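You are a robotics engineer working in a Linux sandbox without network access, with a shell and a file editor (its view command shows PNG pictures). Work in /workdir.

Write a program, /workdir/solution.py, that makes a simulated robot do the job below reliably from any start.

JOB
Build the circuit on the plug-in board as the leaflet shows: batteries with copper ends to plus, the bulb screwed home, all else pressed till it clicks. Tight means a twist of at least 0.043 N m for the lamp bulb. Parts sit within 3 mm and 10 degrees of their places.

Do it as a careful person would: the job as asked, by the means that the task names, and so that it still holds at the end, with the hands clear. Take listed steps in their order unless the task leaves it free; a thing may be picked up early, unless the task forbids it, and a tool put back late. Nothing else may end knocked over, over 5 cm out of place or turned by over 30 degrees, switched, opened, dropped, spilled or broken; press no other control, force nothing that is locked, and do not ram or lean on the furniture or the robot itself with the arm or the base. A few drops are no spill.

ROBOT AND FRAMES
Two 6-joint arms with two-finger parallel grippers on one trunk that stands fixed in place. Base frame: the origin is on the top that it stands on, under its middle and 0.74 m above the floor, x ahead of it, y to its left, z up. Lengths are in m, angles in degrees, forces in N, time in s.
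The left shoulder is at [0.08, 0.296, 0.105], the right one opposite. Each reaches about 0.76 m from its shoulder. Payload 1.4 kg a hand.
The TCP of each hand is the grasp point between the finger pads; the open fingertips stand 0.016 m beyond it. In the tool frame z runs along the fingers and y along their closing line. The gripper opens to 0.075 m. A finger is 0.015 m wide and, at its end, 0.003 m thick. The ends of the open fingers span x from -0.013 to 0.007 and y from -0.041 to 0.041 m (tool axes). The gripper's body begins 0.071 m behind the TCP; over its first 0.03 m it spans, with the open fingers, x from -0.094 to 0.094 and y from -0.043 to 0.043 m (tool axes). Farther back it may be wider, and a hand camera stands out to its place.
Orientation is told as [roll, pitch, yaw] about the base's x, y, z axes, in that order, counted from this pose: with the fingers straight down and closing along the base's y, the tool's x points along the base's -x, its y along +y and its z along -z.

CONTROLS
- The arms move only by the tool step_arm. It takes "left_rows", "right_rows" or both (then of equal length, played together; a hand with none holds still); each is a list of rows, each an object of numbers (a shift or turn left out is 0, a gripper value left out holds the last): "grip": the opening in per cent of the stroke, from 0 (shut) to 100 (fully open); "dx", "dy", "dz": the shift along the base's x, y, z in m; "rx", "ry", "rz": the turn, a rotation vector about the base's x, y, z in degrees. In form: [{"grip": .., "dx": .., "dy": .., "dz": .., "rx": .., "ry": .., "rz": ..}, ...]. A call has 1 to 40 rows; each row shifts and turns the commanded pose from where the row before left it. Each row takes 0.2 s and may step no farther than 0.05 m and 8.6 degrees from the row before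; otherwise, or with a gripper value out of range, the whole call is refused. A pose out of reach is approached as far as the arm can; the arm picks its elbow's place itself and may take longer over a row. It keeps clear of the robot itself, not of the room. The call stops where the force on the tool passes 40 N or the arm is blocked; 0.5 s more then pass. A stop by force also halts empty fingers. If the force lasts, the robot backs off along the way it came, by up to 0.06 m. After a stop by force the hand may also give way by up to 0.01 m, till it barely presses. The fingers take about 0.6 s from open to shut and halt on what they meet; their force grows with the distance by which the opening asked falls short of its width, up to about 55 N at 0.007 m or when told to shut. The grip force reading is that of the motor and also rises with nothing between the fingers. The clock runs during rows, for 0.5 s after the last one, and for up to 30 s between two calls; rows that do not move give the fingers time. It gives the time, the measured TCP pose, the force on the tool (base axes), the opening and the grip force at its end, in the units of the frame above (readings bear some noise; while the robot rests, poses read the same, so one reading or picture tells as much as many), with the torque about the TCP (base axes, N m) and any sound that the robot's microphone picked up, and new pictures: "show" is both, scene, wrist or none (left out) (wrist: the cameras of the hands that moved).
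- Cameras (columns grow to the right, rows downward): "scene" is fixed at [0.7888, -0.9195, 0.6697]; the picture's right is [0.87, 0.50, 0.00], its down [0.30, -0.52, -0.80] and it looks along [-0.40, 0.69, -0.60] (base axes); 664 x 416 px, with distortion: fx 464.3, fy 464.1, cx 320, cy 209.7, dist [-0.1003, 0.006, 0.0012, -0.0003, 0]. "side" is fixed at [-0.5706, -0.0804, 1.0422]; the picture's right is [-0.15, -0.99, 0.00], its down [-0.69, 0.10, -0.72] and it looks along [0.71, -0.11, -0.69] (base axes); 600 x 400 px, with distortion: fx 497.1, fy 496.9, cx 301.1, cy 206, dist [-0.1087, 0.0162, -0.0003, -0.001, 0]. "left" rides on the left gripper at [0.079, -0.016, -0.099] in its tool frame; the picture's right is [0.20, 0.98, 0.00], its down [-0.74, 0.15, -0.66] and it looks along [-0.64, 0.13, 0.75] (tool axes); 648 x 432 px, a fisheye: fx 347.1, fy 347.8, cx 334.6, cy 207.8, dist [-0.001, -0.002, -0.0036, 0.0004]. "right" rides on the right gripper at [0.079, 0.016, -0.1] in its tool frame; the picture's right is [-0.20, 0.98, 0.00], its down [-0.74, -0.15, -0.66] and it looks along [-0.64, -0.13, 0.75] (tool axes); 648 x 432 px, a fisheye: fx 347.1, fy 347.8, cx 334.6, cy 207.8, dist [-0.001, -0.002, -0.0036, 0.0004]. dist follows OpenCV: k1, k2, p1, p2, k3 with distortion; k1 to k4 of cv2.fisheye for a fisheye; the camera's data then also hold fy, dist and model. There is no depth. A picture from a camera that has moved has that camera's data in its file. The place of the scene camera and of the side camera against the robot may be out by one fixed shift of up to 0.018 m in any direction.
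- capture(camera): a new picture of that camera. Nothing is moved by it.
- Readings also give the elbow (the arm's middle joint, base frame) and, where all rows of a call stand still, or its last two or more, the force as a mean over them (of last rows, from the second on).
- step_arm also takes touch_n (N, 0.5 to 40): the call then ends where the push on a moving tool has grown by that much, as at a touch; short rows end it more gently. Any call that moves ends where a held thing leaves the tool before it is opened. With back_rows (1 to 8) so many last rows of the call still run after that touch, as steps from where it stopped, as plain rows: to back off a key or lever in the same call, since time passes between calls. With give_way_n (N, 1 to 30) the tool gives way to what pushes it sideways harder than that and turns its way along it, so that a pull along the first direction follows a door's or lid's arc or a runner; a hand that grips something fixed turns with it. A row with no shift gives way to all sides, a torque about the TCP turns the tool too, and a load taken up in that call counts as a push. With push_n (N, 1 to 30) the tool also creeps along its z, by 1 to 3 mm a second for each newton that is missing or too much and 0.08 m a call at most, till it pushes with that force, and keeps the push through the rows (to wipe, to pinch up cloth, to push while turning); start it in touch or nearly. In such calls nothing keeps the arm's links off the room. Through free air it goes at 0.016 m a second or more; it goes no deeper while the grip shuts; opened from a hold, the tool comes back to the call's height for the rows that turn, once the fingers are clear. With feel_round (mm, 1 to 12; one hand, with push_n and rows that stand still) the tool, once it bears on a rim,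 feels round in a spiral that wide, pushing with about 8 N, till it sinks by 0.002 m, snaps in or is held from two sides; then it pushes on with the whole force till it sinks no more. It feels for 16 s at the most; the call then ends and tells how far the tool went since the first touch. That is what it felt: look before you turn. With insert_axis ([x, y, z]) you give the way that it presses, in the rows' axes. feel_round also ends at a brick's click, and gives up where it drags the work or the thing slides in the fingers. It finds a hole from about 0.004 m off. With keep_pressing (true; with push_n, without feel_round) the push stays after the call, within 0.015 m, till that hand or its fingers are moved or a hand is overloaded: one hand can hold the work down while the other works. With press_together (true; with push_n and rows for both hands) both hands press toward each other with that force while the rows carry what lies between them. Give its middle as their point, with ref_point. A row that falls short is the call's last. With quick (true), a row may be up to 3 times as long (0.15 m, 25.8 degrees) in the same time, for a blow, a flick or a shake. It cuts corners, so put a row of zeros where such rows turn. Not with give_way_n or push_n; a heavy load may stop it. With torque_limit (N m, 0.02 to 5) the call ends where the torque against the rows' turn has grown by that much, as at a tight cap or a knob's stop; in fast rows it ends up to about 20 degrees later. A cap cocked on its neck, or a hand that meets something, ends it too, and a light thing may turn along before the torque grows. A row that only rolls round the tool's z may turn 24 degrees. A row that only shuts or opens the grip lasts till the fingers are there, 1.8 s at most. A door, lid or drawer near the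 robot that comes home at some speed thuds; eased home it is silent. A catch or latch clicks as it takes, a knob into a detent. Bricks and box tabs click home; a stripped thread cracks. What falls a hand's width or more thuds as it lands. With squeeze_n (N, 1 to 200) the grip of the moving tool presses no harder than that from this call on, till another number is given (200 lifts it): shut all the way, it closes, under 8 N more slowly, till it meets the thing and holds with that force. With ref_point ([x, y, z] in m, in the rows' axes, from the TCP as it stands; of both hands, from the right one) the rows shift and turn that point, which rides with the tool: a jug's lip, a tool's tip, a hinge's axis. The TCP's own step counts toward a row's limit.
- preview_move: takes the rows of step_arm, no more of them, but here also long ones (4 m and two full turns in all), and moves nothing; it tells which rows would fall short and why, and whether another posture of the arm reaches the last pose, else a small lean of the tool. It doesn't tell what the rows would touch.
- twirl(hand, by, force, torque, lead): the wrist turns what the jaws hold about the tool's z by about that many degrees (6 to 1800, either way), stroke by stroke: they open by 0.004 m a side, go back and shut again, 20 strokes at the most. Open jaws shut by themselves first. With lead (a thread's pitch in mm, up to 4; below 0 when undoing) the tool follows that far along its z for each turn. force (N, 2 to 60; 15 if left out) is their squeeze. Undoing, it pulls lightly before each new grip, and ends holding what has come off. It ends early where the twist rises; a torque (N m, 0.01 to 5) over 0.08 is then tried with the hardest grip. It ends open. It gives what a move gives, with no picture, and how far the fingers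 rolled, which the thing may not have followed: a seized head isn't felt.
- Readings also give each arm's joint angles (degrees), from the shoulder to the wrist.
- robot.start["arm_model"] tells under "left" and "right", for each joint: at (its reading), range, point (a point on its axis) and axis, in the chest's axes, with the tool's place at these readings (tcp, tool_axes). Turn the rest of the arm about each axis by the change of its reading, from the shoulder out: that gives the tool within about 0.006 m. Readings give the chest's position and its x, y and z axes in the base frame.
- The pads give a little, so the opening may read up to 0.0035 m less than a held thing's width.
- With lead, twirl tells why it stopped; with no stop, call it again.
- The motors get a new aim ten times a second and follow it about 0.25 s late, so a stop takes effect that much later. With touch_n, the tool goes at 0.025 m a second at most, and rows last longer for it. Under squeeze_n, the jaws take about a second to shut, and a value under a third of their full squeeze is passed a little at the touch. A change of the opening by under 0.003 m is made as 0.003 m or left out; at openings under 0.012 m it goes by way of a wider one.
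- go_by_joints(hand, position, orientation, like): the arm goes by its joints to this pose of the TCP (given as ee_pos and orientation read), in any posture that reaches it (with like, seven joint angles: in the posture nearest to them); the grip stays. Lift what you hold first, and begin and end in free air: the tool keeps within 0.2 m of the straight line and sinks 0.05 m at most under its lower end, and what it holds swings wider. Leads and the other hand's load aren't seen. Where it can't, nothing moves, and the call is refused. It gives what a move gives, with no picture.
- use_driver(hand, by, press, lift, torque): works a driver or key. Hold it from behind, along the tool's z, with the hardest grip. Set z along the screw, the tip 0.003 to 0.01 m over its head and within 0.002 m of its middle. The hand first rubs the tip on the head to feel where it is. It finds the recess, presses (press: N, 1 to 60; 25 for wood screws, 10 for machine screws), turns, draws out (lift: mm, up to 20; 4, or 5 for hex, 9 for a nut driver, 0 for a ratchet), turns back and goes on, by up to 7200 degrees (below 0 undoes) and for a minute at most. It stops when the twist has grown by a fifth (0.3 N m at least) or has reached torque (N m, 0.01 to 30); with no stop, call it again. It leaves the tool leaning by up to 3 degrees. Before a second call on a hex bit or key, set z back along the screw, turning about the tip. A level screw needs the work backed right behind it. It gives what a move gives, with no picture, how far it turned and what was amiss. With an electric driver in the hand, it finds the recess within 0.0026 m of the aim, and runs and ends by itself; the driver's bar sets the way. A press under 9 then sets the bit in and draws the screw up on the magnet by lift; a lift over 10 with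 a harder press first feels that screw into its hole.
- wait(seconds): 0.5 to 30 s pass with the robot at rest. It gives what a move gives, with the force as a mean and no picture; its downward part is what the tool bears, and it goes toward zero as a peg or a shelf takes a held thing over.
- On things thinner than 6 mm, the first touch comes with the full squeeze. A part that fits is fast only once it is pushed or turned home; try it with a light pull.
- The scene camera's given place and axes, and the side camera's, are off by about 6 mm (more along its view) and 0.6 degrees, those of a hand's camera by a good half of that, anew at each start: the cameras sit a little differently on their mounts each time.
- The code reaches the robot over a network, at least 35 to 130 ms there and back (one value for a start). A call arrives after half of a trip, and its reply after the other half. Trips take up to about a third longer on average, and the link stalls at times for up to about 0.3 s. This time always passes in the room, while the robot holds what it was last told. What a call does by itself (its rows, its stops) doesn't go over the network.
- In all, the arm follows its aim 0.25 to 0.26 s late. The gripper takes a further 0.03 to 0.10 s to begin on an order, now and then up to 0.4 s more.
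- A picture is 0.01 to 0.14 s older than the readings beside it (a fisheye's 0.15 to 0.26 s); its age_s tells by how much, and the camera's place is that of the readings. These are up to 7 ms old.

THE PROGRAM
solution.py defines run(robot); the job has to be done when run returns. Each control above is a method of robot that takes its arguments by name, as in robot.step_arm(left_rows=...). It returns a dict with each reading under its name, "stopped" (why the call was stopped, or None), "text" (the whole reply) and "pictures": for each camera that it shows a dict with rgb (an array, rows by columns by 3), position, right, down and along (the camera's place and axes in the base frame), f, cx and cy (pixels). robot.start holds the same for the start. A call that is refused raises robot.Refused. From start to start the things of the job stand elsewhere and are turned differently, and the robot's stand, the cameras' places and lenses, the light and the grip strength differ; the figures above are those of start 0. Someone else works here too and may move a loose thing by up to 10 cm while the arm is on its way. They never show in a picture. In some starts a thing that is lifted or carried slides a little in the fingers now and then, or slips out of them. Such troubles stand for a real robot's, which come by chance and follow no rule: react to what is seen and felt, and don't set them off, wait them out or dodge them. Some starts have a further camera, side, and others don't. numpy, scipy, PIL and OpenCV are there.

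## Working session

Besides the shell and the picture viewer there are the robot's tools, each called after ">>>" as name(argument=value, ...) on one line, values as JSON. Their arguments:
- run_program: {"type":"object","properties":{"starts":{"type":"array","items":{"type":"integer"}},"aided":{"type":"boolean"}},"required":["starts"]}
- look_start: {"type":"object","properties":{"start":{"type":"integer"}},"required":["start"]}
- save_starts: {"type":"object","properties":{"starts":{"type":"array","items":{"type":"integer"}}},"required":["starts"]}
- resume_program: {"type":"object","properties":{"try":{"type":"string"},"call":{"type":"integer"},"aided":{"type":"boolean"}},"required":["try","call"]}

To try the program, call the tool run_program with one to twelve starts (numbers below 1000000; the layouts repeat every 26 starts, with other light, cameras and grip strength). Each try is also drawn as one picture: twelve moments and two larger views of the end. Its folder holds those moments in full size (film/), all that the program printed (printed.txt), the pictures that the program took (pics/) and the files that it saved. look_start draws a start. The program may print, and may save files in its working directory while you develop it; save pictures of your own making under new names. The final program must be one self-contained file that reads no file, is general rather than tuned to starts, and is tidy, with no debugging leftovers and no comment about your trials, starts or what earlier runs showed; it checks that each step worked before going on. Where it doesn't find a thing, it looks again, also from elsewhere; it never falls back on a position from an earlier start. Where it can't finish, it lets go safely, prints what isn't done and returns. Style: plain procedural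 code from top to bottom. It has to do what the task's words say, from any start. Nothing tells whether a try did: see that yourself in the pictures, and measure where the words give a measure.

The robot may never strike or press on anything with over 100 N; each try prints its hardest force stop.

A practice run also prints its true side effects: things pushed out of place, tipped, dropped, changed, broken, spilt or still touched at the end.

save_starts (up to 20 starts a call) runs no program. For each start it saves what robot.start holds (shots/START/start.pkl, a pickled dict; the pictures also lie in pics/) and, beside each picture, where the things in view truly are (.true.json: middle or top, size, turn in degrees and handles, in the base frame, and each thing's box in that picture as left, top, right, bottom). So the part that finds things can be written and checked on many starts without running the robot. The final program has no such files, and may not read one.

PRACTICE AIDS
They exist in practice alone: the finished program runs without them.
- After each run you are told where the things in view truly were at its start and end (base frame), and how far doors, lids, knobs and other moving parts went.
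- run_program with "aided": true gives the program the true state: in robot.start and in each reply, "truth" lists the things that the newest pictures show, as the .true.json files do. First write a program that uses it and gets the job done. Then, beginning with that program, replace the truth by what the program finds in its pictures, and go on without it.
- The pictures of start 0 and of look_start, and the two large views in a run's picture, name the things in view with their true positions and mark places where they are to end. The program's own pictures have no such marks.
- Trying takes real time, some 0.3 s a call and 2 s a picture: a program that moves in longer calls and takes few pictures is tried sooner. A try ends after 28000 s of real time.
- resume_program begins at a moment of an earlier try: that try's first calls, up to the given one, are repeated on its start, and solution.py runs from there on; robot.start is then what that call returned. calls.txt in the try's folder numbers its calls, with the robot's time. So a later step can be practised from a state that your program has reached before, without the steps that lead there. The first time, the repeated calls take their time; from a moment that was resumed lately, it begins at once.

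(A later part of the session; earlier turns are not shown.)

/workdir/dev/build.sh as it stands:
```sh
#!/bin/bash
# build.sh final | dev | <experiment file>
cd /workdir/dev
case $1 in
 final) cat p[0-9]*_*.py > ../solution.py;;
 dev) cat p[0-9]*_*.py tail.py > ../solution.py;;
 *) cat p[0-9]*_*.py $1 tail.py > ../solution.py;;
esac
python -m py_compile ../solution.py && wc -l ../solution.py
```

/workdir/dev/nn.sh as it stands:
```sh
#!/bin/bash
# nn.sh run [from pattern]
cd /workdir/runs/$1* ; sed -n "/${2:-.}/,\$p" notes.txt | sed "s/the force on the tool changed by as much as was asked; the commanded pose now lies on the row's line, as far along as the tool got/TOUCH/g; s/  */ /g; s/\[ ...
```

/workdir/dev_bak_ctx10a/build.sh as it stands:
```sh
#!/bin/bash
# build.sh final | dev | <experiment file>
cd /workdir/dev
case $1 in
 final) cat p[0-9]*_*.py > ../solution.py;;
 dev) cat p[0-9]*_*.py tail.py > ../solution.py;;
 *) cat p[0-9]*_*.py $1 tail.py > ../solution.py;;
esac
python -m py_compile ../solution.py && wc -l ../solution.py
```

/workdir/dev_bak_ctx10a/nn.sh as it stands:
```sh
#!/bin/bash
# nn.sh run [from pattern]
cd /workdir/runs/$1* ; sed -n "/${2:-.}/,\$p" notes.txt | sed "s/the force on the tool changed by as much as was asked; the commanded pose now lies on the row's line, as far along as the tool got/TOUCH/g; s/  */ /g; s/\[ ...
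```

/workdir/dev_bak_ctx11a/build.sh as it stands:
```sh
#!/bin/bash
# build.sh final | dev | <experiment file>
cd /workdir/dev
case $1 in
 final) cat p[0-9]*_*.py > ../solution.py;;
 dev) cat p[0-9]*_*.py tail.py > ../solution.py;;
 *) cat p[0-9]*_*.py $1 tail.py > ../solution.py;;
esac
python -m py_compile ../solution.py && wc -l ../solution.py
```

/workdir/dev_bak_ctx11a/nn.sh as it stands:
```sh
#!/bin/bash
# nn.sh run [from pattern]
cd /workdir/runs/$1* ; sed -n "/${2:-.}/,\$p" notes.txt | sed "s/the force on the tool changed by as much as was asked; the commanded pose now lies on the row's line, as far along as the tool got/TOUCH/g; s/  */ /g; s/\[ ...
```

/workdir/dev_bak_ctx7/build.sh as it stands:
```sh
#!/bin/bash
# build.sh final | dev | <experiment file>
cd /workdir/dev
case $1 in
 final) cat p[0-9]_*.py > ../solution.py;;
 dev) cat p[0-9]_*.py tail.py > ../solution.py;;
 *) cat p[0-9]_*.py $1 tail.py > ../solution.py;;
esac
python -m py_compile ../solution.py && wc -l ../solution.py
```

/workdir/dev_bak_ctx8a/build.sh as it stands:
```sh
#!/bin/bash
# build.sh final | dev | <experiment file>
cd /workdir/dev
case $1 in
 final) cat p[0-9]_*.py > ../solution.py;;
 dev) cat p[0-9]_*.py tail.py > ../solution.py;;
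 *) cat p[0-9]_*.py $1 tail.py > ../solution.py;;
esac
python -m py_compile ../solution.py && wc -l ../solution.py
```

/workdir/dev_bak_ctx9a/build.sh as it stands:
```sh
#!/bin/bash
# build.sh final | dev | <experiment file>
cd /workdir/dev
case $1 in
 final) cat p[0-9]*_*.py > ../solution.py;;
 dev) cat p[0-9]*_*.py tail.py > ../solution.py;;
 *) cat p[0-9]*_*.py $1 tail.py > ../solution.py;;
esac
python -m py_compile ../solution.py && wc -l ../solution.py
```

```bash
cd /workdir/dev && cat p7_gripping.py p8_handling.py
```

```text
# ---------------------------------------------------------------- choosing a grip

BLOCKS = ("switch", "lamp", "motor", "buzzer", "link")
PAD = 0.007  # the middle of the pads' touch lies so far beyond the TCP
BRUSH = 0.004  # open fingertips may be aimed so far into the top that a part lies on
BERTH = 0.015  # the room that the hand's body and its camera should have
HOPELESS = 260  # the cost from which a plan is given up
LEAD_IN = np.array([0.5, 0, 0, 0, 0.7, 0.7])  # joints that hardly turn come from one side, which takes up their play


def grips(kind):
    """Ways to hold a part: the tool's pose in the part's frame, the width held, the opening to come with, a cost."""
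    tilts, pad = range(-140, 141, 5), shift(z=-PAD)
    if kind in BLOCKS:
        spots = [(shift(z=0.0125) @ turn("z", yaw), 0.022, 0.038, 0) for yaw in (0, 180)]
        spots += [(shift(z=0.0125) @ turn("z", yaw), 0.05, 0.064, 25) for yaw in (90, 270)]
    elif kind == "battery":
        tilts = range(-60, 61, 5)
        spots = [(shift(x) @ turn("x", roll) @ turn("z", yaw) @ shift(z=0.004), 0.0135, 0.024, 1500 * abs(x))
                 for x in (0, -0.005, 0.005) for roll in range(-60, 61, 5) for yaw in (0, 180)]
        spots += [(shift(z=0.003) @ turn("z", yaw), 0.0486, 0.062, 25) for yaw in (90, 270)]
    elif kind == "bulb":
        pad = shift(0.003, 0, -0.004)
        spots = [(shift(z=0.0253) @ turn("z", yaw), 0.02, 0.036, 0) for yaw in range(0, 360, 15)]
    else:
        tilts = range(-80, 81, 5)
        spots = [(shift(z=0.0185) @ turn("z", yaw), 0.0145, 0.03, 0) for yaw in range(0, 360, 15)]
    tools = [turn("y", tilt) @ FINGERS_DOWN @ pad for tilt in tilts]
    return [SimpleNamespace(tool=spot @ tool, width=width, opening=opening, cost=cost)
            for spot, width, opening, cost in spots for tool in tools]


def likenesses(kind, pose):
    """All the poses in which a part is the same as in this one."""
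    if kind in BLOCKS:
        return [pose, pose @ turn("z", 180)]
    return [pose @ turn("x" if kind == "battery" else "z", angle) for angle in range(0, 360, 10)]


def slant(tool):
    return np.degrees(np.arccos(np.clip(-tool[2, 2], -1, 1)))


def short_of(arm, tool, way, share):
    """The posture so many times the way back from a pose."""
    q = posture(arm, shift(*(way * share)) @ tool, -2.0)
    return None if q is None else q + LEAD_IN * share


def approach(walls, arm, tool, opening, lift):
    """The way by which the open fingers best come to a pose that the tool can be lifted from, and its cost."""
    q, best = posture(arm, tool), None
    if q is None or posture(arm, shift(z=lift) @ tool, 0.0) is None:
        return None
    there = rooms(walls, arm, q, opening, grace=BRUSH)
    for back in (-tool[:3, 2], tool[:3, :3] @ (tool[2, :3] * (1, 0, 1))) if there[0] > 0.0005 else ():
        way = back * 0.03 / max(back[2], 0.5 * np.linalg.norm(back))
        postures = [short_of(arm, tool, way, share) for share in (0.3, 0.7, 1.4)]
        if any(other is None for other in postures):
            continue
        least, berth = np.min([there] + [rooms(walls, arm, other, opening, grace=BRUSH) for other in postures], axis=0)
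        margin = np.minimum(np.array([q, *postures]) - JOINT_LOW, JOINT_HIGH - np.array([q, *postures])).min()
        cost = (slant(tool) + 2 * max(0, 6 - margin) + max(0, 42 - q[2]) + abs(q[5]) / 30
                + 5000 * max(0, 0.006 - least) + 4000 * max(0, BERTH - berth))
        if least > 0.0005 and (best is None or cost < best.cost - 1):
            best = SimpleNamespace(way=way, cost=cost, berth=berth)
    return best


def plan_setting(walls, arm, tool, opening, goals, limit=HOPELESS):
    """Of several poses for a part that is held with the tool at this pose in its frame, the least awkward."""
    best = None
    for goal in sorted(goals, key=lambda goal: slant(goal @ tool)):
        if slant(goal @ tool) > min(65, limit):
            break
        setting = approach(walls, arm, goal @ tool, opening, 0.035)
        if setting and setting.cost < limit:
            best, setting.goal, limit = setting, goal, setting.cost
    return best


def plan_grip(job, arm, part, goals=()):
    """The least awkward grip with which a part can be taken and set down at one of these poses; None if there's none."""
    put(part, max(likenesses(part.kind, place(part)), key=lambda pose: round(pose[2, 2], 3)), part.base)
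    walls, start, best, limit = obstacles(job, arm, [part]), place(part), None, HOPELESS
    for grip in sorted(grips(part.kind), key=lambda grip: slant(start @ grip.tool) + grip.cost):
        tool = start @ grip.tool
        if slant(tool) + grip.cost > min(100, limit):
            break
        if any(distance < 0.004 and angle < 9 for distance, angle in (apart(tool, other) for other in part.failed)):
            continue
        taking = approach(walls, arm, tool, grip.opening, 0.012)
        cost, setting = limit if taking is None else grip.cost + taking.cost, taking
        if cost < limit and goals:
            setting = plan_setting(walls, arm, grip.tool, grip.opening, goals, 2 * (limit - cost))
            cost = limit if setting is None else cost + setting.cost / 2
        if cost < limit:
            grip.way, grip.berth, grip.cost = taking.way, min(taking.berth, setting.berth), cost
            best, limit = grip, cost
    return best


def best_plan(job, arm, parts, goals=()):
    """The best grip on any of these parts, or None, and that part."""
    plans = [(grip, part) for part in parts if (grip := plan_grip(job, arm, part, goals))]
    return min(plans, key=lambda plan: plan[0].cost, default=(None, parts[0]))


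def cramped(kind, plan):
    """Tells whether a plan is missing, or is one for a battery that leaves the hand little room."""
    return plan is None or kind == "battery" and plan.berth < 0.01


# ---------------------------------------------------------------- taking a part and setting it down

FIRM, SLIPPED = spread(0.7, 1, 0.7, 0.1, 0.15, 0.1), spread(5, 1.5, 5, 0.3, 12, 0.3)
LYING, SEATED = spread(4, 4, 2, 3, 3, 6), spread(0.5, 0.5, 2.5, 0.5, 0.5, 1)
RIM = {"battery": 0.013, "bulb": 0.010, "propeller": 0.009, **dict.fromkeys(BLOCKS, 0.012)}  # first touch over the seat
SQUEEZE = {"bulb": 15}
HOVER = np.array([0, 0, 0.018])
TRIALS = np.array([(0, 0), (0, 0), (0, 0), (1.3, 0), (-1.3, 0), (0, 1.3), (0, -1.3), (2.4, 0), (-2.4, 0), (3.6, 0),
                   (-3.6, 0)]) / 1000


def keep_in_sight(job, view, thing):
    """Follows the board or a holder; a move that is more than a correction calls for a new plan."""
    before = thing.pose
    if not follow(job, view, thing):
        thing.sure = False
        raise Trouble(f"the {thing.kind} isn't where it was")
    distance, angle = apart(before, thing.pose)
    if distance > 0.02 or angle > 8:
        thing.sure = False
        raise Trouble(f"the {thing.kind} has moved")


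def absent(job, view, part, found):
    """Tells whether a picture leaves no doubt that a part isn't where it is thought to be."""
    bare = see_through(view, [(place(part), SHAPES[part.kind])], scene(job, [part]))
    return bare > 0.6 and found.colour < 0.55 or found.count > 40 and found.share < 0.2 and found.colour < 0.12


def watch(job, arm, part):
    """Corrects the pose of a part that the hand is about to take, or has just let go of."""
    view = look(job, arm)
    if part.base is not None:
        keep_in_sight(job, view, root(part))
    doubt = SEATED if part.seated else LYING if part.base is None else CLOSE
    found = refit_part(job, view, part, shift(*place(part)[:3, 3]), doubt)
    if absent(job, view, part, found):
        raise lose(job, part, "isn't where it was")
    if doubt is not CLOSE and found.share > 0.38:
        put(part, found.pose, part.base)


def take(job, arm, part, grip):
    """Closes the fingers on a part."""
    def spot():
        return place(part) @ grip.tool

    open_to(job, arm, grip.opening)
    part.failed.append(spot())
    travel(job, arm, short_of(arm, spot(), grip.way, 1.4))
    part.failed.pop()
    watch(job, arm, part)
    move(job, arm, short_of(arm, spot(), grip.way, 0.7))
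    watch(job, arm, part)
    q = posture(arm, spot(), -2.0)
    if q is None or rooms(obstacles(job, arm, [part]), arm, q, grip.opening)[1] < min(grip.berth, BERTH) - 0.008:
        raise Trouble(f"the {part.kind} needs another grip")
    move(job, arm, short_of(arm, spot(), grip.way, 0.35), q)
    if apart(spot(), arm.pose)[0] > 0.0025:
        slide(job, arm, spot())
    if apart(spot(), arm.pose)[0] < 0.01:
        play(job, arm, [{"grip": 0}, {}], squeeze_n=SQUEEZE.get(part.kind, 200))
    if abs(arm.gap - grip.width + 0.001) > 0.003:
        part.failed.append(spot())
        empty, root(part).sure = arm.gap < 0.006, False
        let_go(job, arm, grip.opening, grip.way)
        if empty or part.base is None:
            raise lose(job, part, "has been missed")
        raise Trouble(f"the {part.kind} couldn't be gripped")
    miss = to_vector(inverse(spot()) @ arm.pose) * (1, 0, 1, 0, 1, 0)
    part.pose, part.base, part.grip, part.askew = inverse(grip.tool @ from_vector(miss)), arm, grip, False
    arm.aim = arm.q


def let_go(job, arm, opening, way):
    """Opens the fingers and draws them back."""
    for part in held(job, arm):
        put(part, place(part), None)
    open_to(job, arm, opening)
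    arm.aim = arm.q
    postures = [q for share in (0.4, 0.8, 1.2) if (q := posture(arm, shift(*(way * share)) @ arm.pose, -2.0)) is not None]
    move(job, arm, *postures or [arm.q - (0, 4, 0, 0, 0, 0)])


def leave_in_seat(job, arm, part, seat):
    height = 0 if part.home else height_over(job, seat, place(part))
    pose = min(likenesses(part.kind, shift(z=height) @ seat), key=lambda pose: apart(job.board.pose @ pose, place(part))[1])
    part.pose, part.base = pose, job.board
    let_go(job, arm, part.grip.opening, part.grip.way)


def lift(job, arm):
    postures = [q for height in (0.012, 0.024, 0.036) if (q := posture(arm, shift(z=height) @ arm.pose, -2.0)) is not None]
    last = postures[-1] if postures else arm.q
    move(job, arm, *postures, last - (0, 3 - len(postures), 0, 0, 0, 0))


def see_in_hand(job, arm, view, part, wary):
    """The pose of the held part; one that has slid in the fingers calls for a new plan."""
    def support(found):
        return found.share ** 2 * found.count

    pad, known = arm.pose @ shift(z=PAD), part.pose
    firm = slipped = refit_part(job, view, part, pad, FIRM)
    for angle, span in product((0, -15, 15, -30, 30, -45, 45), (0, 30)) if firm.share < 0.45 or wary else ():
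        part.pose = shift(z=PAD) @ turn("y", angle) @ shift(z=-PAD) @ known
        slipped = max(slipped, refit_part(job, view, part, pad, SLIPPED, span), key=support)
    part.pose = known
    if slipped.share > 0.45 and support(slipped) > (1.4 if wary else 2) * support(firm) + 5:
        put(part, slipped.pose, arm)
        raise Trouble(f"the {part.kind} has slid in the fingers")
    if firm.count > 25 and firm.share < 0.25 and firm.colour < 0.5:
        part.askew = True
        raise Trouble(f"the {part.kind} isn't held as it should be")
    return firm.pose


def height_over(job, seat, pose):
    return (inverse(job.board.pose) @ pose)[2, 3] - seat[2, 3]


def insert(job, arm, part, goal):
    """Brings the held part over a pose on the board and lowers it till it has entered."""
    rim, in_hand, aside = RIM[part.kind], part.pose, (0, 0)

    def entry():
        return shift(*aside) @ job.board.pose @ shift(z=rim) @ goal @ inverse(in_hand)

    def sight(wary=False):
        view = look(job, arm)
        keep_in_sight(job, view, job.board)
        return view, see_in_hand(job, arm, view, part, wary)

    travel(job, arm, short_of(arm, entry(), HOVER, 1.4))
    in_hand = inverse(arm.pose) @ sight()[1]
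    for misses, trial in enumerate(TRIALS):
        aside = turn("z", heading(arm.pose))[:2, :2] @ trial
        move(job, arm, short_of(arm, entry(), HOVER, 0.6))
        in_hand = inverse(arm.pose) @ sight(misses == 7)[1]
        for share in (0.35, 0.15):
            move(job, arm, short_of(arm, entry(), HOVER, share))
        job.sounds = ""
        move(job, arm, short_of(arm, entry(), HOVER, 0), posture(arm, shift(z=-0.009) @ entry(), -2.0), pace=0.004,
             touching=True)
        if height_over(job, goal, arm.pose @ in_hand) < rim - 0.003:
            part.pose, part.seated = in_hand, True
            return
        view, seen = sight()
        line = seen[:3, 3] - view.pose[:3, 3]
        if line[2] < -0.4 * np.linalg.norm(line):
            seen = shift(*(line * np.clip((rim - height_over(job, goal, seen)) / line[2], -0.04, 0.04))) @ seen
        put(part, seen, arm)
        in_hand = part.pose
        move(job, arm, short_of(arm, entry(), HOVER, 1.2))
    part.askew = True
    raise Trouble(f"the {part.kind} doesn't enter its seat")


# ---------------------------------------------------------------- pressing and screwing home

STIFFNESS = np.array([80, 80, 80, 10, 10, 10])  # of the joints, in N m per rad
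NOTCH = 7  # degrees between the postures of a stroke


def straining(arm, q, force):
    """How far past a posture the joints have to be aimed to press straight down with this force."""
    heights = np.array([carry(tool_pose(arm.hand, q + step), (0, 0, PAD))[2] for step in np.radians(1) * np.eye(7, 6)])
    return np.degrees(force * (heights[6] - heights[:6]) / np.radians(np.radians(1)) / STIFFNESS)


def press_home(job, arm, part, seat):
    """Presses the held part down ever harder till it clicks; tells whether it did."""
    home = posture(arm, shift(z=-height_over(job, seat, place(part))) @ arm.pose, -2.0)
    for force in (14, 22, 29, 35):
        if "snap" in job.sounds or home is None:
            break
        if not move(job, arm, home + straining(arm, home, force), pace=0.02, touching=True):
            break
    slide(job, arm, shift(z=0.001) @ true_tool(arm.hand, arm.q if home is None else home, arm.errors), pace=0.03)
    return "snap" in job.sounds


def stroke(job, arm, bulb, tool, sink=0.0):
    """Postures that turn the tool clockwise round the seated bulb as far as it can go."""
    walls, postures = obstacles(job, arm, [bulb]), []
    axis = job.board.pose @ shift(*carry(inverse(job.board.pose) @ place(bulb), (0, 0, 0.025)))
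    for angle in range(0, 240, NOTCH):
        q = posture(arm, axis @ turn("z", -angle) @ shift(z=-sink * (1 + angle / 800)) @ inverse(axis) @ tool, 0.0)
        if q is None or angle and (abs(q - postures[-1]).max() > 15 or clearance(walls, arm, q, bulb.grip.opening) < 0.002):
            break
        postures.append(q)
    return postures


def turning_grip(job, arm, bulb):
    """The upright grip on the seated bulb from which the longest stroke can be made."""
    walls, plans = obstacles(job, arm, [bulb]), []
    for grip in grips("bulb"):
        tool = place(bulb) @ grip.tool
        if slant(tool) < 3 and (taking := approach(walls, arm, tool, grip.opening, 0.012)):
            grip.way, grip.berth, grip.cost = taking.way, taking.berth, -len(stroke(job, arm, bulb, tool))
            plans.append(grip)
    if not plans:
        raise Trouble("the bulb can't be gripped from above")
    return min(plans, key=lambda grip: grip.cost)


def twist(job, arm, bulb, leg):
    """Makes a stroke, so many notches at a time; gives the angle and whether the pads began to wander on the glass."""
    postures, middle = stroke(job, arm, bulb, arm.pose, 0.003), (0, 0, 0.025)
    start = carry(place(bulb), middle)
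    for done in range(0, len(postures), leg):
        move(job, arm, *postures[done:done + leg], touching=True)
        if abs((carry(place(bulb), middle) - start) @ level(arm.pose)[:3, 0]) > 0.004:
            return NOTCH * done, True
    return NOTCH * len(postures), False


def screw_home(job, arm, bulb, seat):
    """Screws the held bulb in, stroke by stroke, till it sinks no more and the pads slip on it; tells whether it did."""
    record, turned, slips = [], 0, 0
    for _ in range(16):
        height = height_over(job, seat, place(bulb))
        low = bool(record) and height < 0.002
        stays = any(turned - angle > 350 and before - height < 0.0007 for angle, before in record[1:])
        record.append((turned, height))
        angle, slipped = twist(job, arm, bulb, 2 if height < 0.0022 else 12)
        turned, slips = turned + angle, slips + (slipped and height < 0.001)
        if low and (stays or slips >= 2):
            return True
        leave_in_seat(job, arm, bulb, seat)
        take(job, arm, bulb, turning_grip(job, arm, bulb))
    return False
```

```bash
cd /workdir/dev && cat p9a_strays.py p9b_room.py p9c_job.py tail.py
```

```text
# ---------------------------------------------------------------- parts that have gone astray

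ASTRAY = spread(12, 12, 3, 12, 12, 20)
ROLLS = {"battery": [0], "bulb": [77, 0], "propeller": [0, 30, 130, 180], **dict.fromkeys(BLOCKS, [0, 55, 90, 135, 180])}


def resting(kind, attitude, spot):
    """The pose in which a part that is turned like this rests on a spot."""
    corners = corners_of(kind, attitude)
    return shift(*spot - np.r_[(corners.min(0) + corners.max(0))[:2] / 2, corners[:, 2].min()]) @ attitude


def ground_under(job, point):
    top = np.array([point[0], point[1], 0.1])
    return max(0.0, 0.1 - cast(top, np.array([[0.0, 0, -1]]), scene(job))[0][0])


def patches(job, arm, view, kind, near):
    """Spots where the picture shows a part's colour that no known thing accounts for, the likeliest first."""
    colour, eye = SHAPES[kind][0].colour, view.pose[:3, 3]
    pixels = np.stack(np.meshgrid(*(np.arange(side) for side in view.size)), -1)[::2, ::2]
    lines = sight_lines(view, pixels)
    distance, seen = cast(eye, lines, [*scene(job), *view.hand])
    distance = np.minimum(distance, eye[2] / np.maximum(-lines[:, 2], 1e-3))
    reachable = np.linalg.norm((eye + lines * distance[:, None] - arm_foot(arm.hand))[:, :2], axis=1) < 0.82
    alike = (likeness(TONES, colour) > 0.05) & ~np.isin(NAMES, ("table", "wood", "white")) | (np.array(NAMES) == "hand")
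    known = cv2.dilate(np.uint8(alike[seen] | ~reachable).reshape(pixels.shape[:2]), np.ones((5, 5), np.uint8))
    odd = np.linalg.norm(view.tone - tone(cv2.medianBlur(np.uint8(view.rgb), 151 if view.fisheye else 41)), axis=2) > 0.025
    mask = np.uint8((odd & (likeness(view.tone, colour) > 0.1))[::2, ::2] & (known == 0))
    mask = cv2.morphologyEx(mask, cv2.MORPH_OPEN, np.ones((3, 3) if view.fisheye else (2, 2), np.uint8))
    _, _, statistics, middles = cv2.connectedComponentsWithStats(mask)
    usual, spots = np.prod(np.sort(np.ptp(SHAPES[kind][0].corners, axis=0))[1:]), []
    for area, middle in zip(statistics[1:, cv2.CC_STAT_AREA], middles[1:]):
        ground = ground_under(job, on_level(view, 2 * middle, 0.03))
        point = on_level(view, 2 * middle, ground + 0.01)
        size = np.log(area * (2 * np.linalg.norm(point - eye) / view.focal[0]) ** 2 / usual)
        if -2 < size < 1.6:
            spots.append((abs(size) + 4 * np.linalg.norm((point - near)[:2]), point - (0, 0, 0.01)))
    return [spot for _, spot in sorted(spots, key=lambda pair: pair[0])]


def sighted(job, view, part, doubt):
    """The fit of a part near where it is thought to be, if the picture bears it out."""
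    found = refit_part(job, view, part, shift(*corners_of(part.kind, place(part)).mean(0)), doubt)
    clear = found.count > 30 and found.share > 0.55 and found.colour > (0.3 if found.share > 0.7 else 0.55)
    return found if clear and not overlaps(job, part.kind, found.pose) else None


def explanations(job, view, part, spot, seat):
    """The poses near a spot that suit the picture, each with its base: lying in any way, or in the holder or seat."""
    attitudes = [turn("x", roll) for roll in ROLLS[part.kind]] + [turn("y", 90)] * (part.kind in BLOCKS)
    guesses = [(resting(part.kind, turn("z", yaw) @ attitude, spot), None, ASTRAY)
               for attitude in attitudes for yaw in range(0, 360, 30)]
    guesses += [(shift(z=height) @ seat @ turn("z", yaw), job.board, SEATED) for height in (0.001, 0.005)
                for yaw in (range(0, 120, 10) if part.kind == "propeller" else [0])]
    for part.pose, part.base, doubt in guesses + [(*part.origin, CLOSE)]:
        if np.linalg.norm((place(part)[:3, 3] - spot)[:2]) < 0.04 and (found := sighted(job, view, part, doubt)):
            yield found, part.base


def identify(job, arm, part, spot, seat):
    """Looks at a spot from two sides; tells whether the part is there."""
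    postures, fits, agreed = vantages(job, arm, spot)[:16], [], []
    for view in views_from(job, arm, postures[:1]):
        if in_picture(view, project(view, job.board.pose[:3, 3]), 60):
            follow(job, view, job.board)
        fits = [entry for point in patches(job, arm, view, part.kind, spot)[:2]
                for entry in explanations(job, view, part, point, seat)]
    postures.sort(key=lambda q: -apart(tool_pose(arm.hand, q) @ arm.mount, arm.read @ arm.mount)[0])
    for view in islice(views_from(job, arm, postures), 2 if fits else 0):
        for first, base in fits:
            put(part, first.pose, base)
            if second := sighted(job, view, part, LYING):
                agreed.append(((merit(first) + merit(second)) * (1 if base is None else 1.2), second.pose, base))
        if agreed:
            put(part, *max(agreed, key=lambda entry: entry[0])[1:])
            part.seated = part.base is job.board
            return True
    return False


def find_part(job, arm, part, seat):
    near, visited = place(part)[:3, 3] * (1, 1, 0) + (0, 0, 0.02), []
    for view in search_views(job, arm, near):
        for spot in patches(job, arm, view, part.kind, near)[:4]:
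            if all(np.linalg.norm(spot - other) > 0.015 for other in visited):
                visited.append(spot)
                if identify(job, arm, part, spot, seat):
                    job.things.append(part)
                    return
    put(part, shift(*near), None)
    raise Trouble(f"the {part.kind} can't be found")


def on_table(job, points):
    """How far points lie within the space between the things and the robot, where the table is sure to be."""
    corners = [corners_of(thing.kind, place(thing))[:, :2] for thing in job.things if thing.kind in SEATS]
    hull = ConvexHull(np.vstack(corners + [arm_foot(hand)[:2] for hand in SIDE])).equations
    return -(points[:, :2] @ hull[:, :2].T + hull[:, 2]).max(1)


def free_spots(job, arm):
    """The roomiest bare spots of the table."""
    walls, points, spots = obstacles(job, arm), np.pad(TABLE[::3, ::3].reshape(-1, 2), ((0, 0), (0, 1))), []
    room = np.min([distances(walls, points + (0, 0, z)) for z in (0.005, 0.07, 0.14)], axis=0)
    inside = 0.045 + on_table(job, points)
    radius = np.linalg.norm((points - arm_foot(arm.hand))[:, :2], axis=1)
    score = np.minimum(room, 0.1) - 0.3 * np.maximum(abs(radius - 0.32) - 0.08, 0) - (np.minimum(room, inside) < 0.04)
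    while len(spots) < 5 and (not spots or score.max() > -0.5):
        spots.append(points[score.argmax()])
        score[np.linalg.norm(points - spots[-1], axis=1) < 0.07] = -2
    return spots


def set_down(job, arm, part, goals=()):
    """Lays the held part on the table in one of these poses, or else as nearly at rest as may be."""
    walls, tool = obstacles(job, arm), inverse(part.pose)
    anyhow = ([resting(part.kind, turn("z", yaw) @ pose @ tool @ turn("y", angle) @ part.pose, spot)
               for yaw in range(0, 360, 20) for pose in likenesses(part.kind, turn("x", roll)) for angle in {lean, -lean}]
              for lean, roll, spot in product((0, 12, 25, 45), ROLLS[part.kind][:2], free_spots(job, arm)))
    settings = (plan_setting(walls, arm, tool, part.grip.opening, choices) for choices in chain([goals], anyhow))
    setting = next(filter(None, settings), None)
    if setting is None:
        raise Trouble(f"there is no place for the {part.kind}")
    travel(job, arm, short_of(arm, setting.goal @ tool, HOVER, 1.8))
    move(job, arm, short_of(arm, setting.goal @ tool, HOVER, 0.6))
    slide(job, arm, shift(z=-0.002) @ setting.goal @ tool, pace=0.004)
    let_go(job, arm, part.grip.opening, setting.way)
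    lose(job, part, "has been laid down")


def stations(job, arm, part, goals):
    """Poses on the table for a part, first those from which it is most easily brought to one of the goals."""
    pose, base, rated = part.pose, part.base, []
    roll = {"battery": 0, "bulb": 77, "propeller": 0}.get(part.kind, 90)
    for spot, yaw in product(free_spots(job, arm), range(0, 360, 20)):
        station = resting(part.kind, turn("z", yaw) @ turn("x", roll), spot)
        put(part, station, None)
        grip = plan_grip(job, arm, part, goals)
        rated.append((grip.cost if grip else 999, station))
    part.pose, part.base = pose, base
    return [station for _, station in sorted(rated, key=lambda pair: pair[0])]


def turn_over(job, arm, part, goals):
    """Lays a part that can't be taken straight to its seat on a free spot, in a pose that is closer to that."""
    for station in stations(job, arm, part, goals):
        choices = likenesses(part.kind, station)
        if grip := plan_grip(job, arm, part, choices):
            take(job, arm, part, grip)
            lift(job, arm)
            return set_down(job, arm, part, choices)
    raise Trouble(f"the {part.kind} can't be gripped")


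# ---------------------------------------------------------------- making room for the hand

def can_slide(job, arm, holder, goal):
    """Tells whether a holder can be pushed straight to a pose without meeting anything or leaving the table."""
    walls, rim = obstacles(job, arm, family(job, holder)), corners_of(holder.kind, np.eye(4)) * (1, 1, 0) + (0, 0, 0.01)
    rim = np.linspace(rim[:, None], rim[None], 12).reshape(-1, 3)
    rooms_left = [distances(walls, carry(nudged(holder.pose, share * difference(holder.pose, goal)), rim)).min()
                  for share in np.linspace(0, 1, 17)]
    return (min(rooms_left[1:]) > min(rooms_left[0] - 0.001, 0.012) and on_table(job, goal[None, :3, 3])[0] > -0.07
            and np.linalg.norm((goal[:3, 3] - arm_foot(arm.hand))[:2]) > 0.2)


def handle(job, arm, holder, goal):
    """The grip and the block by which a holder is best dragged to a pose; None if there's none."""
    plans = [(grip, block) for block in family(job, holder)[1:]
             if (grip := plan_grip(job, arm, block, [goal @ block.pose]))]
    return min(plans, key=lambda plan: plan[0].cost, default=None)


def drag(job, arm, holder, goal):
    """Drags a holder over the table to a pose, aiming past it by as much as the soft arm trails."""
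    plan = handle(job, arm, holder, goal)
    if plan is None:
        raise Trouble(f"the {holder.kind} can't be dragged")
    grip, block = plan
    take(job, arm, block, grip)
    tool, aim = inverse(holder.pose) @ arm.pose, arm.pose
    try:
        for _ in range(4):
            way = difference(arm.pose, goal @ tool) * (1, 1, 0, 0, 0, 1)
            postures = [posture(arm, nudged(aim, share * way), -2.0) for share in np.linspace(0.2, 1, 5)]
            if np.linalg.norm(way[:2]) < 0.004 or apart(aim, arm.pose)[0] > 0.05 or postures[-1] is None:
                break
            move(job, arm, *postures, touching=True)
            aim = nudged(aim, way)
        slide(job, arm, arm.pose)
    finally:
        holder.pose, holder.sure = level(arm.pose @ inverse(tool)), False
        block.pose, block.base = block.origin
        let_go(job, arm, grip.opening, grip.way)
    inspect(job, arm, holder)


def put_back(job, arm, holder):
    distance, angle = apart(holder.pose, holder.due)
    if distance > 0.02 or angle > 15:
        drag(job, arm, holder, holder.due)
    else:
        holder.due = None


def make_room(job, arm, parts):
    """Drags aside a holder whose blocks would be in the hand's way at these parts; tells whether it did."""
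    def berth_with(holder, pose):
        start, holder.pose = holder.pose, pose
        plans = [plan_grip(job, arm, part) for part in parts]
        holder.pose = start
        return min(min(grip.berth, BERTH) if grip else 0.0 for grip in plans)

    for holder in [thing for thing in job.things if thing.kind in ("large holder", "small holder")]:
        wanted = berth_with(holder, shift(z=-1)) - 0.0015
        if wanted < berth_with(holder, holder.pose) + 0.003:
            continue
        for distance, direction in product((0.035, 0.07, 0.1, 0.13, 0.16), range(0, 360, 15)):
            goal = shift(*carry(turn("z", direction), (distance, 0, 0))) @ holder.pose
            plan = can_slide(job, arm, holder, goal) and handle(job, arm, holder, goal)
            if plan and plan[0].cost < 50 and berth_with(holder, goal) > wanted:
                holder.due = holder.pose if holder.due is None else holder.due
                drag(job, arm, holder, goal)
                return True
    return False


# ---------------------------------------------------------------- the job

# The leaflet's steps, each with the part's place on the board and its height over the board's top when home (mm).
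STEPS = [("battery", -12, 69, 11.4), ("battery", -74, 69, 11.4), ("switch", 68, 69, 0), ("lamp", 48, 23, 0),
         ("link", -48, 23, 0), ("link", 48, -23, 0), ("motor", -48, -23, 0), ("buzzer", 48, -69, 0), ("link", -48, -69, 0),
         ("bulb", 48, 23, 21), ("propeller", -48, -23, 47)]


def fetch(job, arm, kind, seat):
    """Takes a part of this kind, a seated or stray one before those in the holders; None if other work came first."""
    for thing in job.things:
        if thing.due is not None and kind != "battery":
            return put_back(job, arm, thing)
    parts = [thing for thing in job.things if thing.kind == kind and not thing.home]
    parts = [part for part in parts if part.seated] or [part for part in parts if part.base is None] or parts
    if not parts:
        raise Trouble(f"there is no {kind}")
    for stand in [root(part) for part in parts]:
        if not stand.sure and stand.kind in SEATS:
            inspect(job, arm, stand)
    goals = likenesses(kind, job.board.pose @ seat)
    grip, part = best_plan(job, arm, parts, goals)
    if kind == "battery" and cramped(kind, grip):
        grip, part = best_plan(job, arm, parts)
        if cramped(kind, grip) and make_room(job, arm, parts):
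            return None
    if grip is None:
        return turn_over(job, arm, part, goals)
    take(job, arm, part, grip)
    if not part.seated:
        lift(job, arm)
    return part


def advance(job, arm, kind, seat):
    """Takes a part as far toward its seat as one grip allows; gives the part if it is home."""
    part = held(job, arm)[0] if held(job, arm) else fetch(job, arm, kind, seat)
    if part is None:
        return None
    regripped = part.seated
    if not part.seated:
        if not job.board.sure:
            inspect(job, arm, job.board)
        goals = likenesses(kind, job.board.pose @ seat)
        setting = plan_setting(obstacles(job, arm), arm, inverse(part.pose), part.grip.opening, goals)
        if cramped(kind, setting) or part.askew:
            return set_down(job, arm, part)
        part.grip.way = setting.way
        insert(job, arm, part, inverse(job.board.pose) @ setting.goal)
    if kind == "bulb":
        part.home = screw_home(job, arm, part, seat)
    elif slant(arm.pose) < 14 or regripped:
        part.home = press_home(job, arm, part, seat)
        part.presses += 1
    else:
        slide(job, arm, arm.pose)
    leave_in_seat(job, arm, part, seat)
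    watch(job, arm, part)
    part.home |= part.presses > 3 and height_over(job, seat, place(part)) < 0.0012
    return part if part.home else None


def install(job, arm, kind, seat):
    """Gets a part home, whatever happens on the way."""
    job.sounds, troubles = "", []
    for _ in range(20):
        try:
            while job.lost:
                find_part(job, arm, job.lost[0], seat)
                job.lost.pop(0)
            if part := advance(job, arm, kind, seat):
                return part
        except (Trouble, job.robot.Refused) as trouble:
            troubles.append(str(trouble))
            if troubles.count(str(trouble)) > 4:
                raise
            print(f"{trouble}; trying again")
    raise Trouble(f"the {kind} doesn't go home")


def has_come_loose(job, view, part, seat):
    """Tells whether a picture shows that a part isn't home any more."""
    found = refit_part(job, view, part, shift(*place(part)[:3, 3]), SEATED)
    if absent(job, view, part, found):
        lose(job, part, "is gone")
    elif found.count > 60 and found.share > 0.6 and height_over(job, seat, found.pose) > 0.003:
        put(part, found.pose, job.board)
        part.home = False
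    return not part.home


def withdraw(job, arm):
    """Lays down what the hand still holds, and takes the hand clear of everything."""
    for part in held(job, arm):
        if not part.seated:
            with suppress(Trouble, job.robot.Refused):
                set_down(job, arm, part)
    for part in held(job, arm):
        with suppress(Trouble, job.robot.Refused):
            if not part.seated:
                play(job, arm, [{"dz": -0.01}] * 30, touch_n=8)
            let_go(job, arm, part.grip.opening, part.grip.way)
    try:
        travel(job, arm, raised_posture(arm))
    except (Trouble, job.robot.Refused):
        move(job, arm, arm.q - (0, 12, 0, 0, 0, 0))


def run(robot):
    job, done = new_job(robot), {}
    seats = [shift(x / 1000, y / 1000, (BOARD_TOP + z) / 1000) for _, x, y, z in STEPS]
    try:
        arm = survey(job)
        for _ in range(2):
            for step, (kind, *_) in enumerate(STEPS):
                if step not in done:
                    done[step] = install(job, arm, kind, seats[step])
            view = inspect(job, arm, job.board)
            done = {step: part for step, part in done.items() if not has_come_loose(job, view, part, seats[step])}
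            if len(done) == len(STEPS):
                break
    except (Trouble, robot.Refused) as trouble:
        print(f"Giving up: {trouble}.")
    for arm in job.arms.values():
        withdraw(job, arm)
    undone = [f"{kind} at ({x}, {y}) mm" for step, (kind, x, y, _) in enumerate(STEPS) if step not in done]
    print("Not done: " + ", ".join(undone) + "." if undone else "The circuit is built.")


# ======== dev tail
import pickle as _pk, time as _tm, traceback as _tb
np.set_printoptions(precision=2, suppress=True, linewidth=170)
_U = np.array([1e3, 1e3, 1e3, 57.3, 57.3, 57.3])
LOG = []; JOB = []
def _snap():
    if not JOB: return None
    j = JOB[0]
    return dict(things=[(t.kind, place(t), None if t.base is None else getattr(t.base, 'kind', 'tool')) for t in j.things], errors={h: a.errors.copy() for h, a in j.arms.items()}, mount={h: a.mount for h, a in j.arms.items()}, cameras=dict(j.cameras))
def note(*a):
    s = ' '.join(str(np.round(x, 2)) if isinstance(x, (float, np.floating, np.ndarray)) else str(x) for x in a)
    open('notes.txt', 'a').write('%d t%.0f %s\n' % (len(LOG), JOB[0].reading['time_s'] if JOB else 0, s))
class _Proxy:
    def __init__(s, r): s.r = r; s.start = r.start; s.Refused = r.Refused
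    def __getattr__(s, n):
        def f(**kw):
            import sys
            st = []; fr = sys._getframe(1)
            while fr and len(st) < 7: st.append(fr.f_code.co_name); fr = fr.f_back
            sn = _snap(); r = getattr(s.r, n)(**kw); r2 = dict(r)
            if r.get('pictures'): r2['pictures'] = {c: dict(p, rgb=cv2.imencode('.png', p['rgb'])[1]) for c, p in r['pictures'].items()}
            LOG.append((n, '<'.join(st), kw, r2, sn))
            ex = {k: v for k, v in r.items() if not k.startswith(('left_', 'right_', 'chest', 'right joints', 'left joints')) and k not in ('text', 'pictures', 'truth', 'time_s') and not k.startswith('stopped in') and v}
            if ex: note('   !', '<'.join(st[:4]), ex)
            return r
        return f
def _wrap(name, show):
    g = globals()
    if name not in g: return
    f = g[name]
    def w(*a, **k):
        try: r = f(*a, **k)
        except Trouble as e: note(name, 'Trouble:', e); raise
        s = show(r, *a, **k)
        if s is not None: note(name, *s)
        return r
    g[name] = w
def checkpoint(job, name):
    d = dict(vars(job)); d.pop('robot'); d['reading'] = {k: v for k, v in d['reading'].items() if k != 'pictures'}
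    _pk.dump(d, open('cp_%s.pkl' % name, 'wb')); note('checkpoint', name)
def restore(robot, path):
    job = SimpleNamespace(robot=robot, **_pk.load(open(glob_one(path), 'rb'))); JOB[:] = [job]
    if 'left_ee_pos' in robot.start: take_reading(job, robot.start)
    job.sounds = ''
    for a in job.arms.values(): a.aim = a.q
    return job
def glob_one(p):
    import glob; return sorted(glob.glob('/workdir/runs/' + p))[-1]
_new_job = new_job
def new_job(robot): JOB[:] = [_new_job(robot)]; return JOB[0]
exec(open('/workdir/dev/wraps.py').read())
_run = run
def run(robot):
    t0 = _tm.time(); c0 = _tm.process_time()
    try: _run(_Proxy(robot))
    except Exception:
        print(_tb.format_exc()[-900:])
        if JOB: checkpoint(JOB[0], 'fail')
    finally:
        LOG.append(('end', '', {}, {}, _snap()))
        _pk.dump(LOG, open('log.pkl', 'wb')); _pk.dump({k: v for k, v in robot.start.items() if k != 'pictures'}, open('start.pkl', 'wb'))
        if JOB: _pk.dump({h: (a.sightings, a.errors, a.mount) for h, a in JOB[0].arms.items()}, open('cal.pkl', 'wb'))
        print('calls', len(LOG), 'pics', sum(l[0] == 'capture' for l in LOG), 'real %.0f cpu %.0f' % (_tm.time() - t0, _tm.process_time() - c0))
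```

```bash
cd /workdir/dev && cat wraps.py; echo ----; ./nn.sh 033_start362 . 150 | grep -n -B6 -A6 "has moved"; echo ----; ./nn.sh 033_start386 . 170 | grep -B5 -A9 "slid"
```

```text
def _f(r): return ('None',) if r is None else (r.pose[:3,3]*1e3, heading(r.pose), 'share', r.share, r.count, 'col', r.colour)
def _pre(name, show):
    g = globals(); f = g[name]
    def w(*a, **k):
        ctx = show(*a, **k)
        try: r = f(*a, **k)
        except Trouble as e: note(name, 'Trouble:', e); raise
        s = ctx(r)
        if s is not None: note(name, *s)
        return r
    g[name] = w
def _ob(job, seat, pose):
    d = difference(job.board.pose @ seat, pose); R = job.board.pose[:3, :3].T
    return np.r_[R @ d[:3], R @ d[3:]] * _U
_wrap('detect', lambda r, view, members, *a, **k: ([n for n in SHAPES if SHAPES[n] is members[0][1]][0], 'wrist' if view.fisheye else 'fixed', *_f(r)))
_wrap('learn', lambda r, job, arm, view, thing, found: (thing.kind, *_f(found), arm.errors[:6]))
_pre('follow', lambda job, view, thing: (lambda r, b=thing.pose: (thing.kind, 'None') if r is None else (thing.kind, to_vector(inverse(b) @ r.pose) * _U, r.share, r.count, r.colour, 'z', r.pose[2, 3] * 1e3)))
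_pre('refit_part', lambda job, view, part, frame, doubt, span=0: (lambda r, b=place(part): None if span or doubt is ASTRAY or doubt is SLIPPED else (part.kind, 'F' if doubt is FIRM else 'S' if doubt is SLIPPED else '', np.r_[frame[:3,:3].T @ difference(b, r.pose)[:3], frame[:3,:3].T @ difference(b, r.pose)[3:]] * _U, r.share, r.count, r.colour)))
_wrap('plan_grip', lambda r, job, arm, part, *a: None if r is None or __import__('sys')._getframe(3).f_code.co_name not in ('best_plan', 'handle') else (part.kind, 'slant', slant(place(part) @ r.tool), 'berth', r.berth * 1e3, 'cost', r.cost, 'w', r.width * 1e3, 'way', r.way * 1e3))
_pre('take', lambda job, arm, part, grip: (lambda r: (part.kind, 'gap', arm.gap * 1e3, 'miss', to_vector(inverse(grip.tool) @ inverse(part.pose)) * _U)))
_pre('insert', lambda job, arm, part, goal: (lambda r: (part.kind, 'slant', slant(arm.pose), _ob(job, goal, place(part)), 'F', np.array(job.reading[arm.hand + '_force']))))
_pre('press_home', lambda job, arm, part, seat: (lambda r, b=arm.pose: (part.kind, r, _ob(job, seat, place(part))[:3], 'turn', difference(b, arm.pose)[3:] * 57.3, 'F', np.array(job.reading[arm.hand + '_force']))))
_pre('screw_home', lambda job, arm, part, seat: (lambda r: (r,)))
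def _mv(job, arm, *p, **k):
    import sys
    who = sys._getframe(2).f_code.co_name
    def after(r):
        if who in ('press_home',) or who == 'insert' and k.get('touching'):
            return (who, 'z', arm.pose[2, 3] * 1e3, 'sl', slant(arm.pose), 'n', len(p), 'F', np.array(job.reading[arm.hand + '_force']), 'T', np.array(job.reading[arm.hand + '_ft_torque']))
    return after
_pre('move', _mv)
def _inst(job, arm, kind, seat):
    job.step = getattr(job, 'step', -1) + 1; checkpoint(job, 'step%d' % job.step); job.step += 0
    return lambda r: (kind, 'DONE' if r else 'FAILED')
_pre('install', _inst)
_pre('advance', lambda *a: lambda r: (bool(r),))
_wrap('has_come_loose', lambda r, job, view, part, seat: (part.kind, r))
_pre('twist', lambda job, arm, bulb, leg: (lambda r, h=(inverse(job.board.pose) @ place(bulb))[2, 3] - .043: ('h', h * 1e3, leg, r, 'Tz', job.reading[arm.hand + '_ft_torque'][2])))
_wrap('patches', lambda r, job, arm, view, kind, near: (kind, 'wrist' if view.fisheye else 'fixed', len(r), *[np.round(p * 1e3) for p in r[:4]]))
_wrap('identify', lambda r, job, arm, part, spot, seat: (part.kind, r, place(part)[:3, 3] * 1e3, 'tilt', np.degrees(np.arccos(np.clip(place(part)[2, 2], -1, 1))), getattr(part.base, 'kind', None)))
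_wrap('set_down', lambda r, job, arm, part, *a: (part.kind, place(part)[:3, 3] * 1e3))
_pre('drag', lambda job, arm, holder, goal: (lambda r, b=holder.pose: (holder.kind, 'wanted', difference(b, goal) * _U, 'off', difference(goal, holder.pose) * _U)))
_wrap('absent', lambda r, job, view, part, found: (part.kind, r, see_through(view, [(place(part), SHAPES[part.kind])], scene(job, [part]))) if r else None)
----
103-100 t193 follow board [-0.18 0.48 -0.16 0.01 -0.06 0.02] 0.87 1391 0.86 z -0.2
104-100 t193 refit_part battery [0.2 0.23 -1.21 -0.07 -0.03 0.09] 0.65 99 0.99
105-100 t193 advance True
106-100 t193 install battery DONE
107-100 t193 checkpoint step1
108-103 t199 follow battery holder [-0.75 -19.77 9.15 -0.56 0.04 -1.44] 0.7 305 0.88 z 7.87
109:103 t199 take Trouble: the battery holder has moved
110:103 t199 advance Trouble: the battery holder has moved
111-105 t201 follow battery holder [-0.17 15.54 -6.94 -0.2 0.12 1.48] 0.79 172 0.89 z 0.89
112-105 t201 learn battery holder [725.94 -479.71 0.89] -21.26 share 0.79 172 col 0.89 [0. 0.16 0.16 -3.16 -0.73 -1.02]
113-108 t206 follow battery holder [-0.13 -7.29 4.09 0.22 0.36 -0.69] 0.7 283 0.89 z 4.85
114-108 t206 refit_part battery [-4.62 2.43 0.82 -0.09 -0.24 1.59] 0.42 111 0.8
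115-110 t207 detect battery holder wrist None
116-110 t207 follow battery holder [3.58 -0.17 -1.15 0.13 -0.1 0.04] 0.59 388 0.87 z 3.66
----
267 t372 detect board wrist [343.42 281.74 0.72] -119.51 share 0.59 1283 col 0.85
267 t372 follow board [0.91 0.06 0.4 0.06 -0.24 0.05] 0.59 1283 0.85 z 0.72
267 t372 refit_part bulb F [-0.66 -0.09 -0.59 -0. 0. -0. ] 0.43 61 0.37
269 t375 follow board [0.18 -0.47 0.09 -0.03 0.01 -0.02] 0.67 1506 0.85 z 0.81
269 t375 refit_part bulb F [-0.78 -0.36 -0.69 -0. 0. 0. ] 0.38 60 0.38
269 t375 insert Trouble: the bulb has slid in the fingers
269 t375 advance Trouble: the bulb has slid in the fingers
271 t379 follow board [-1.57 -0.25 -0.59 0. 0.06 0.18] 0.7 1499 0.85 z 0.22
271 t379 refit_part bulb F [-0.18 -1.25 -0.06 -0. 0. 0. ] 0.06 47 0.52
271 t379 insert Trouble: the bulb has slid in the fingers
271 t379 advance Trouble: the bulb has slid in the fingers
273 t383 detect board wrist [342.92 282.09 0.59] -119.53 share 0.62 1269 col 0.83
273 t383 follow board [1.34 0.11 0.37 0.02 -0.27 -0.19] 0.62 1268 0.83 z 0.58
273 t383 refit_part bulb F [0. -0.11 0.04 0. -0. -0. ] 0.57 65 0.12
275 t386 detect board wrist None
275 t386 follow board [-0.62 -0.15 0.16 0. 0.23 -0.01] 0.6 1362 0.75 z 0.74
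275 t386 refit_part bulb F [-0.03 -0.05 0.04 0. 0. -0. ] 0.52 64 0.08
278 t391 move insert z 71.79 sl 55.61 n 2 F [0.4 -0.3 3.6] T [0.06 0.07 0.02]
278 t391 insert bulb slant 55.61 [-0.98 2.85 5.93 0.82 0.07 -0.14] F [0.4 -0.3 3.6]
279 t394 twist h 5.93 12 (84, False) Tz 0.03
--
394 t580 follow board [1.14 -1.04 0.12 -0.32 -0.16 -0.04] 0.57 1337 0.86 z 0.19
394 t580 refit_part propeller F [0.43 -0.08 0.37 0. 0.04 0. ] 0.46 132 0.75
397 t584 detect board wrist [343.59 282.85 0.61] -119.41 share 0.61 1157 col 0.87
397 t584 follow board [-1.35 -0.16 0.42 0.21 0.01 0.1 ] 0.61 1157 0.87 z 0.61
397 t584 refit_part propeller F [0.21 -0.16 0.06 -0. 0.01 0.01] 0.43 134 0.82
397 t584 insert Trouble: the propeller has slid in the fingers
397 t584 advance Trouble: the propeller has slid in the fingers
399 t587 detect board wrist [343.58 283.43 1. ] -119.35 share 0.6 1070 col 0.87
399 t587 follow board [-0.49 -0.28 0.39 0.1 0.01 0.06] 0.6 1073 0.87 z 1.0
399 t587 refit_part propeller F [0. -0.01 0.13 0.01 0.02 -0. ] 0.7 136 0.65
401 t590 detect board wrist [343.31 282.95 0.96] -119.38 share 0.61 1203 col 0.84
401 t590 follow board [0.55 -0.01 -0.04 -0.15 -0.04 -0.03] 0.61 1202 0.84 z 0.96
401 t590 refit_part propeller F [0.05 -0.05 0.08 0.01 0.04 -0. ] 0.75 137 0.64
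404 t595 move insert z 101.23 sl 42.75 n 2 F [-0.6 0.4 5.9] T [0.01 0.18 -0.01]
405 t595 detect board wrist [342.67 282.49 0.57] -119.5 share 0.63 1377 col 0.84
405 t595 follow board [0.71 -0.33 -0.39 -0.29 -0.02 -0.13] 0.63 1377 0.84 z 0.57
--
447 t649 follow board [0.89 -0.1 -0.21 -0.37 -0.06 -0.13] 0.64 1372 0.83 z 0.71
447 t649 refit_part propeller F [-0.07 0.02 0.13 -0. 0.01 0. ] 0.51 134 0.69
450 t653 detect board wrist [343.62 282.06 -0.15] -119.55 share 0.61 1199 col 0.85
450 t653 follow board [-0.12 0.92 -0.84 0.46 0.15 0.02] 0.61 1199 0.85 z -0.15
450 t653 refit_part propeller F [-0.07 -0.04 0.09 -0.01 0. 0.01] 0.47 134 0.76
450 t653 insert Trouble: the propeller has slid in the fingers
450 t653 advance Trouble: the propeller has slid in the fingers
452 t656 detect board wrist [343.22 282.85 0.91] -119.38 share 0.58 968 col 0.85
452 t656 follow board [-0.49 -0.73 1.05 -0.03 -0.12 0.17] 0.58 967 0.85 z 0.91
452 t656 refit_part propeller F [0. -0.07 0. 0. 0.02 0. ] 0.7 133 0.7
454 t659 detect board wrist [343.17 282.95 0.9 ] -119.5 share 0.63 1128 col 0.85
454 t659 follow board [-0.06 -0.09 -0.01 -0.03 -0.03 -0.11] 0.63 1129 0.85 z 0.9
454 t659 refit_part propeller F [0.03 -0.01 0.01 0.01 0.03 -0.01] 0.69 133 0.79
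457 t664 move insert z 100.9 sl 45.73 n 2 F [-0.4 0.8 6.6] T [0. 0.16 0.08]
458 t664 detect board wrist [342.41 282.89 0.83] -119.55 share 0.62 1358 col 0.84
458 t664 follow board [0.43 -0.64 -0.07 -0.45 -0.05 -0.05] 0.62 1358 0.84 z 0.83
```

```bash
cd /workdir && cd dev && ./build.sh dev
```

```text
1950 ../solution.py
```

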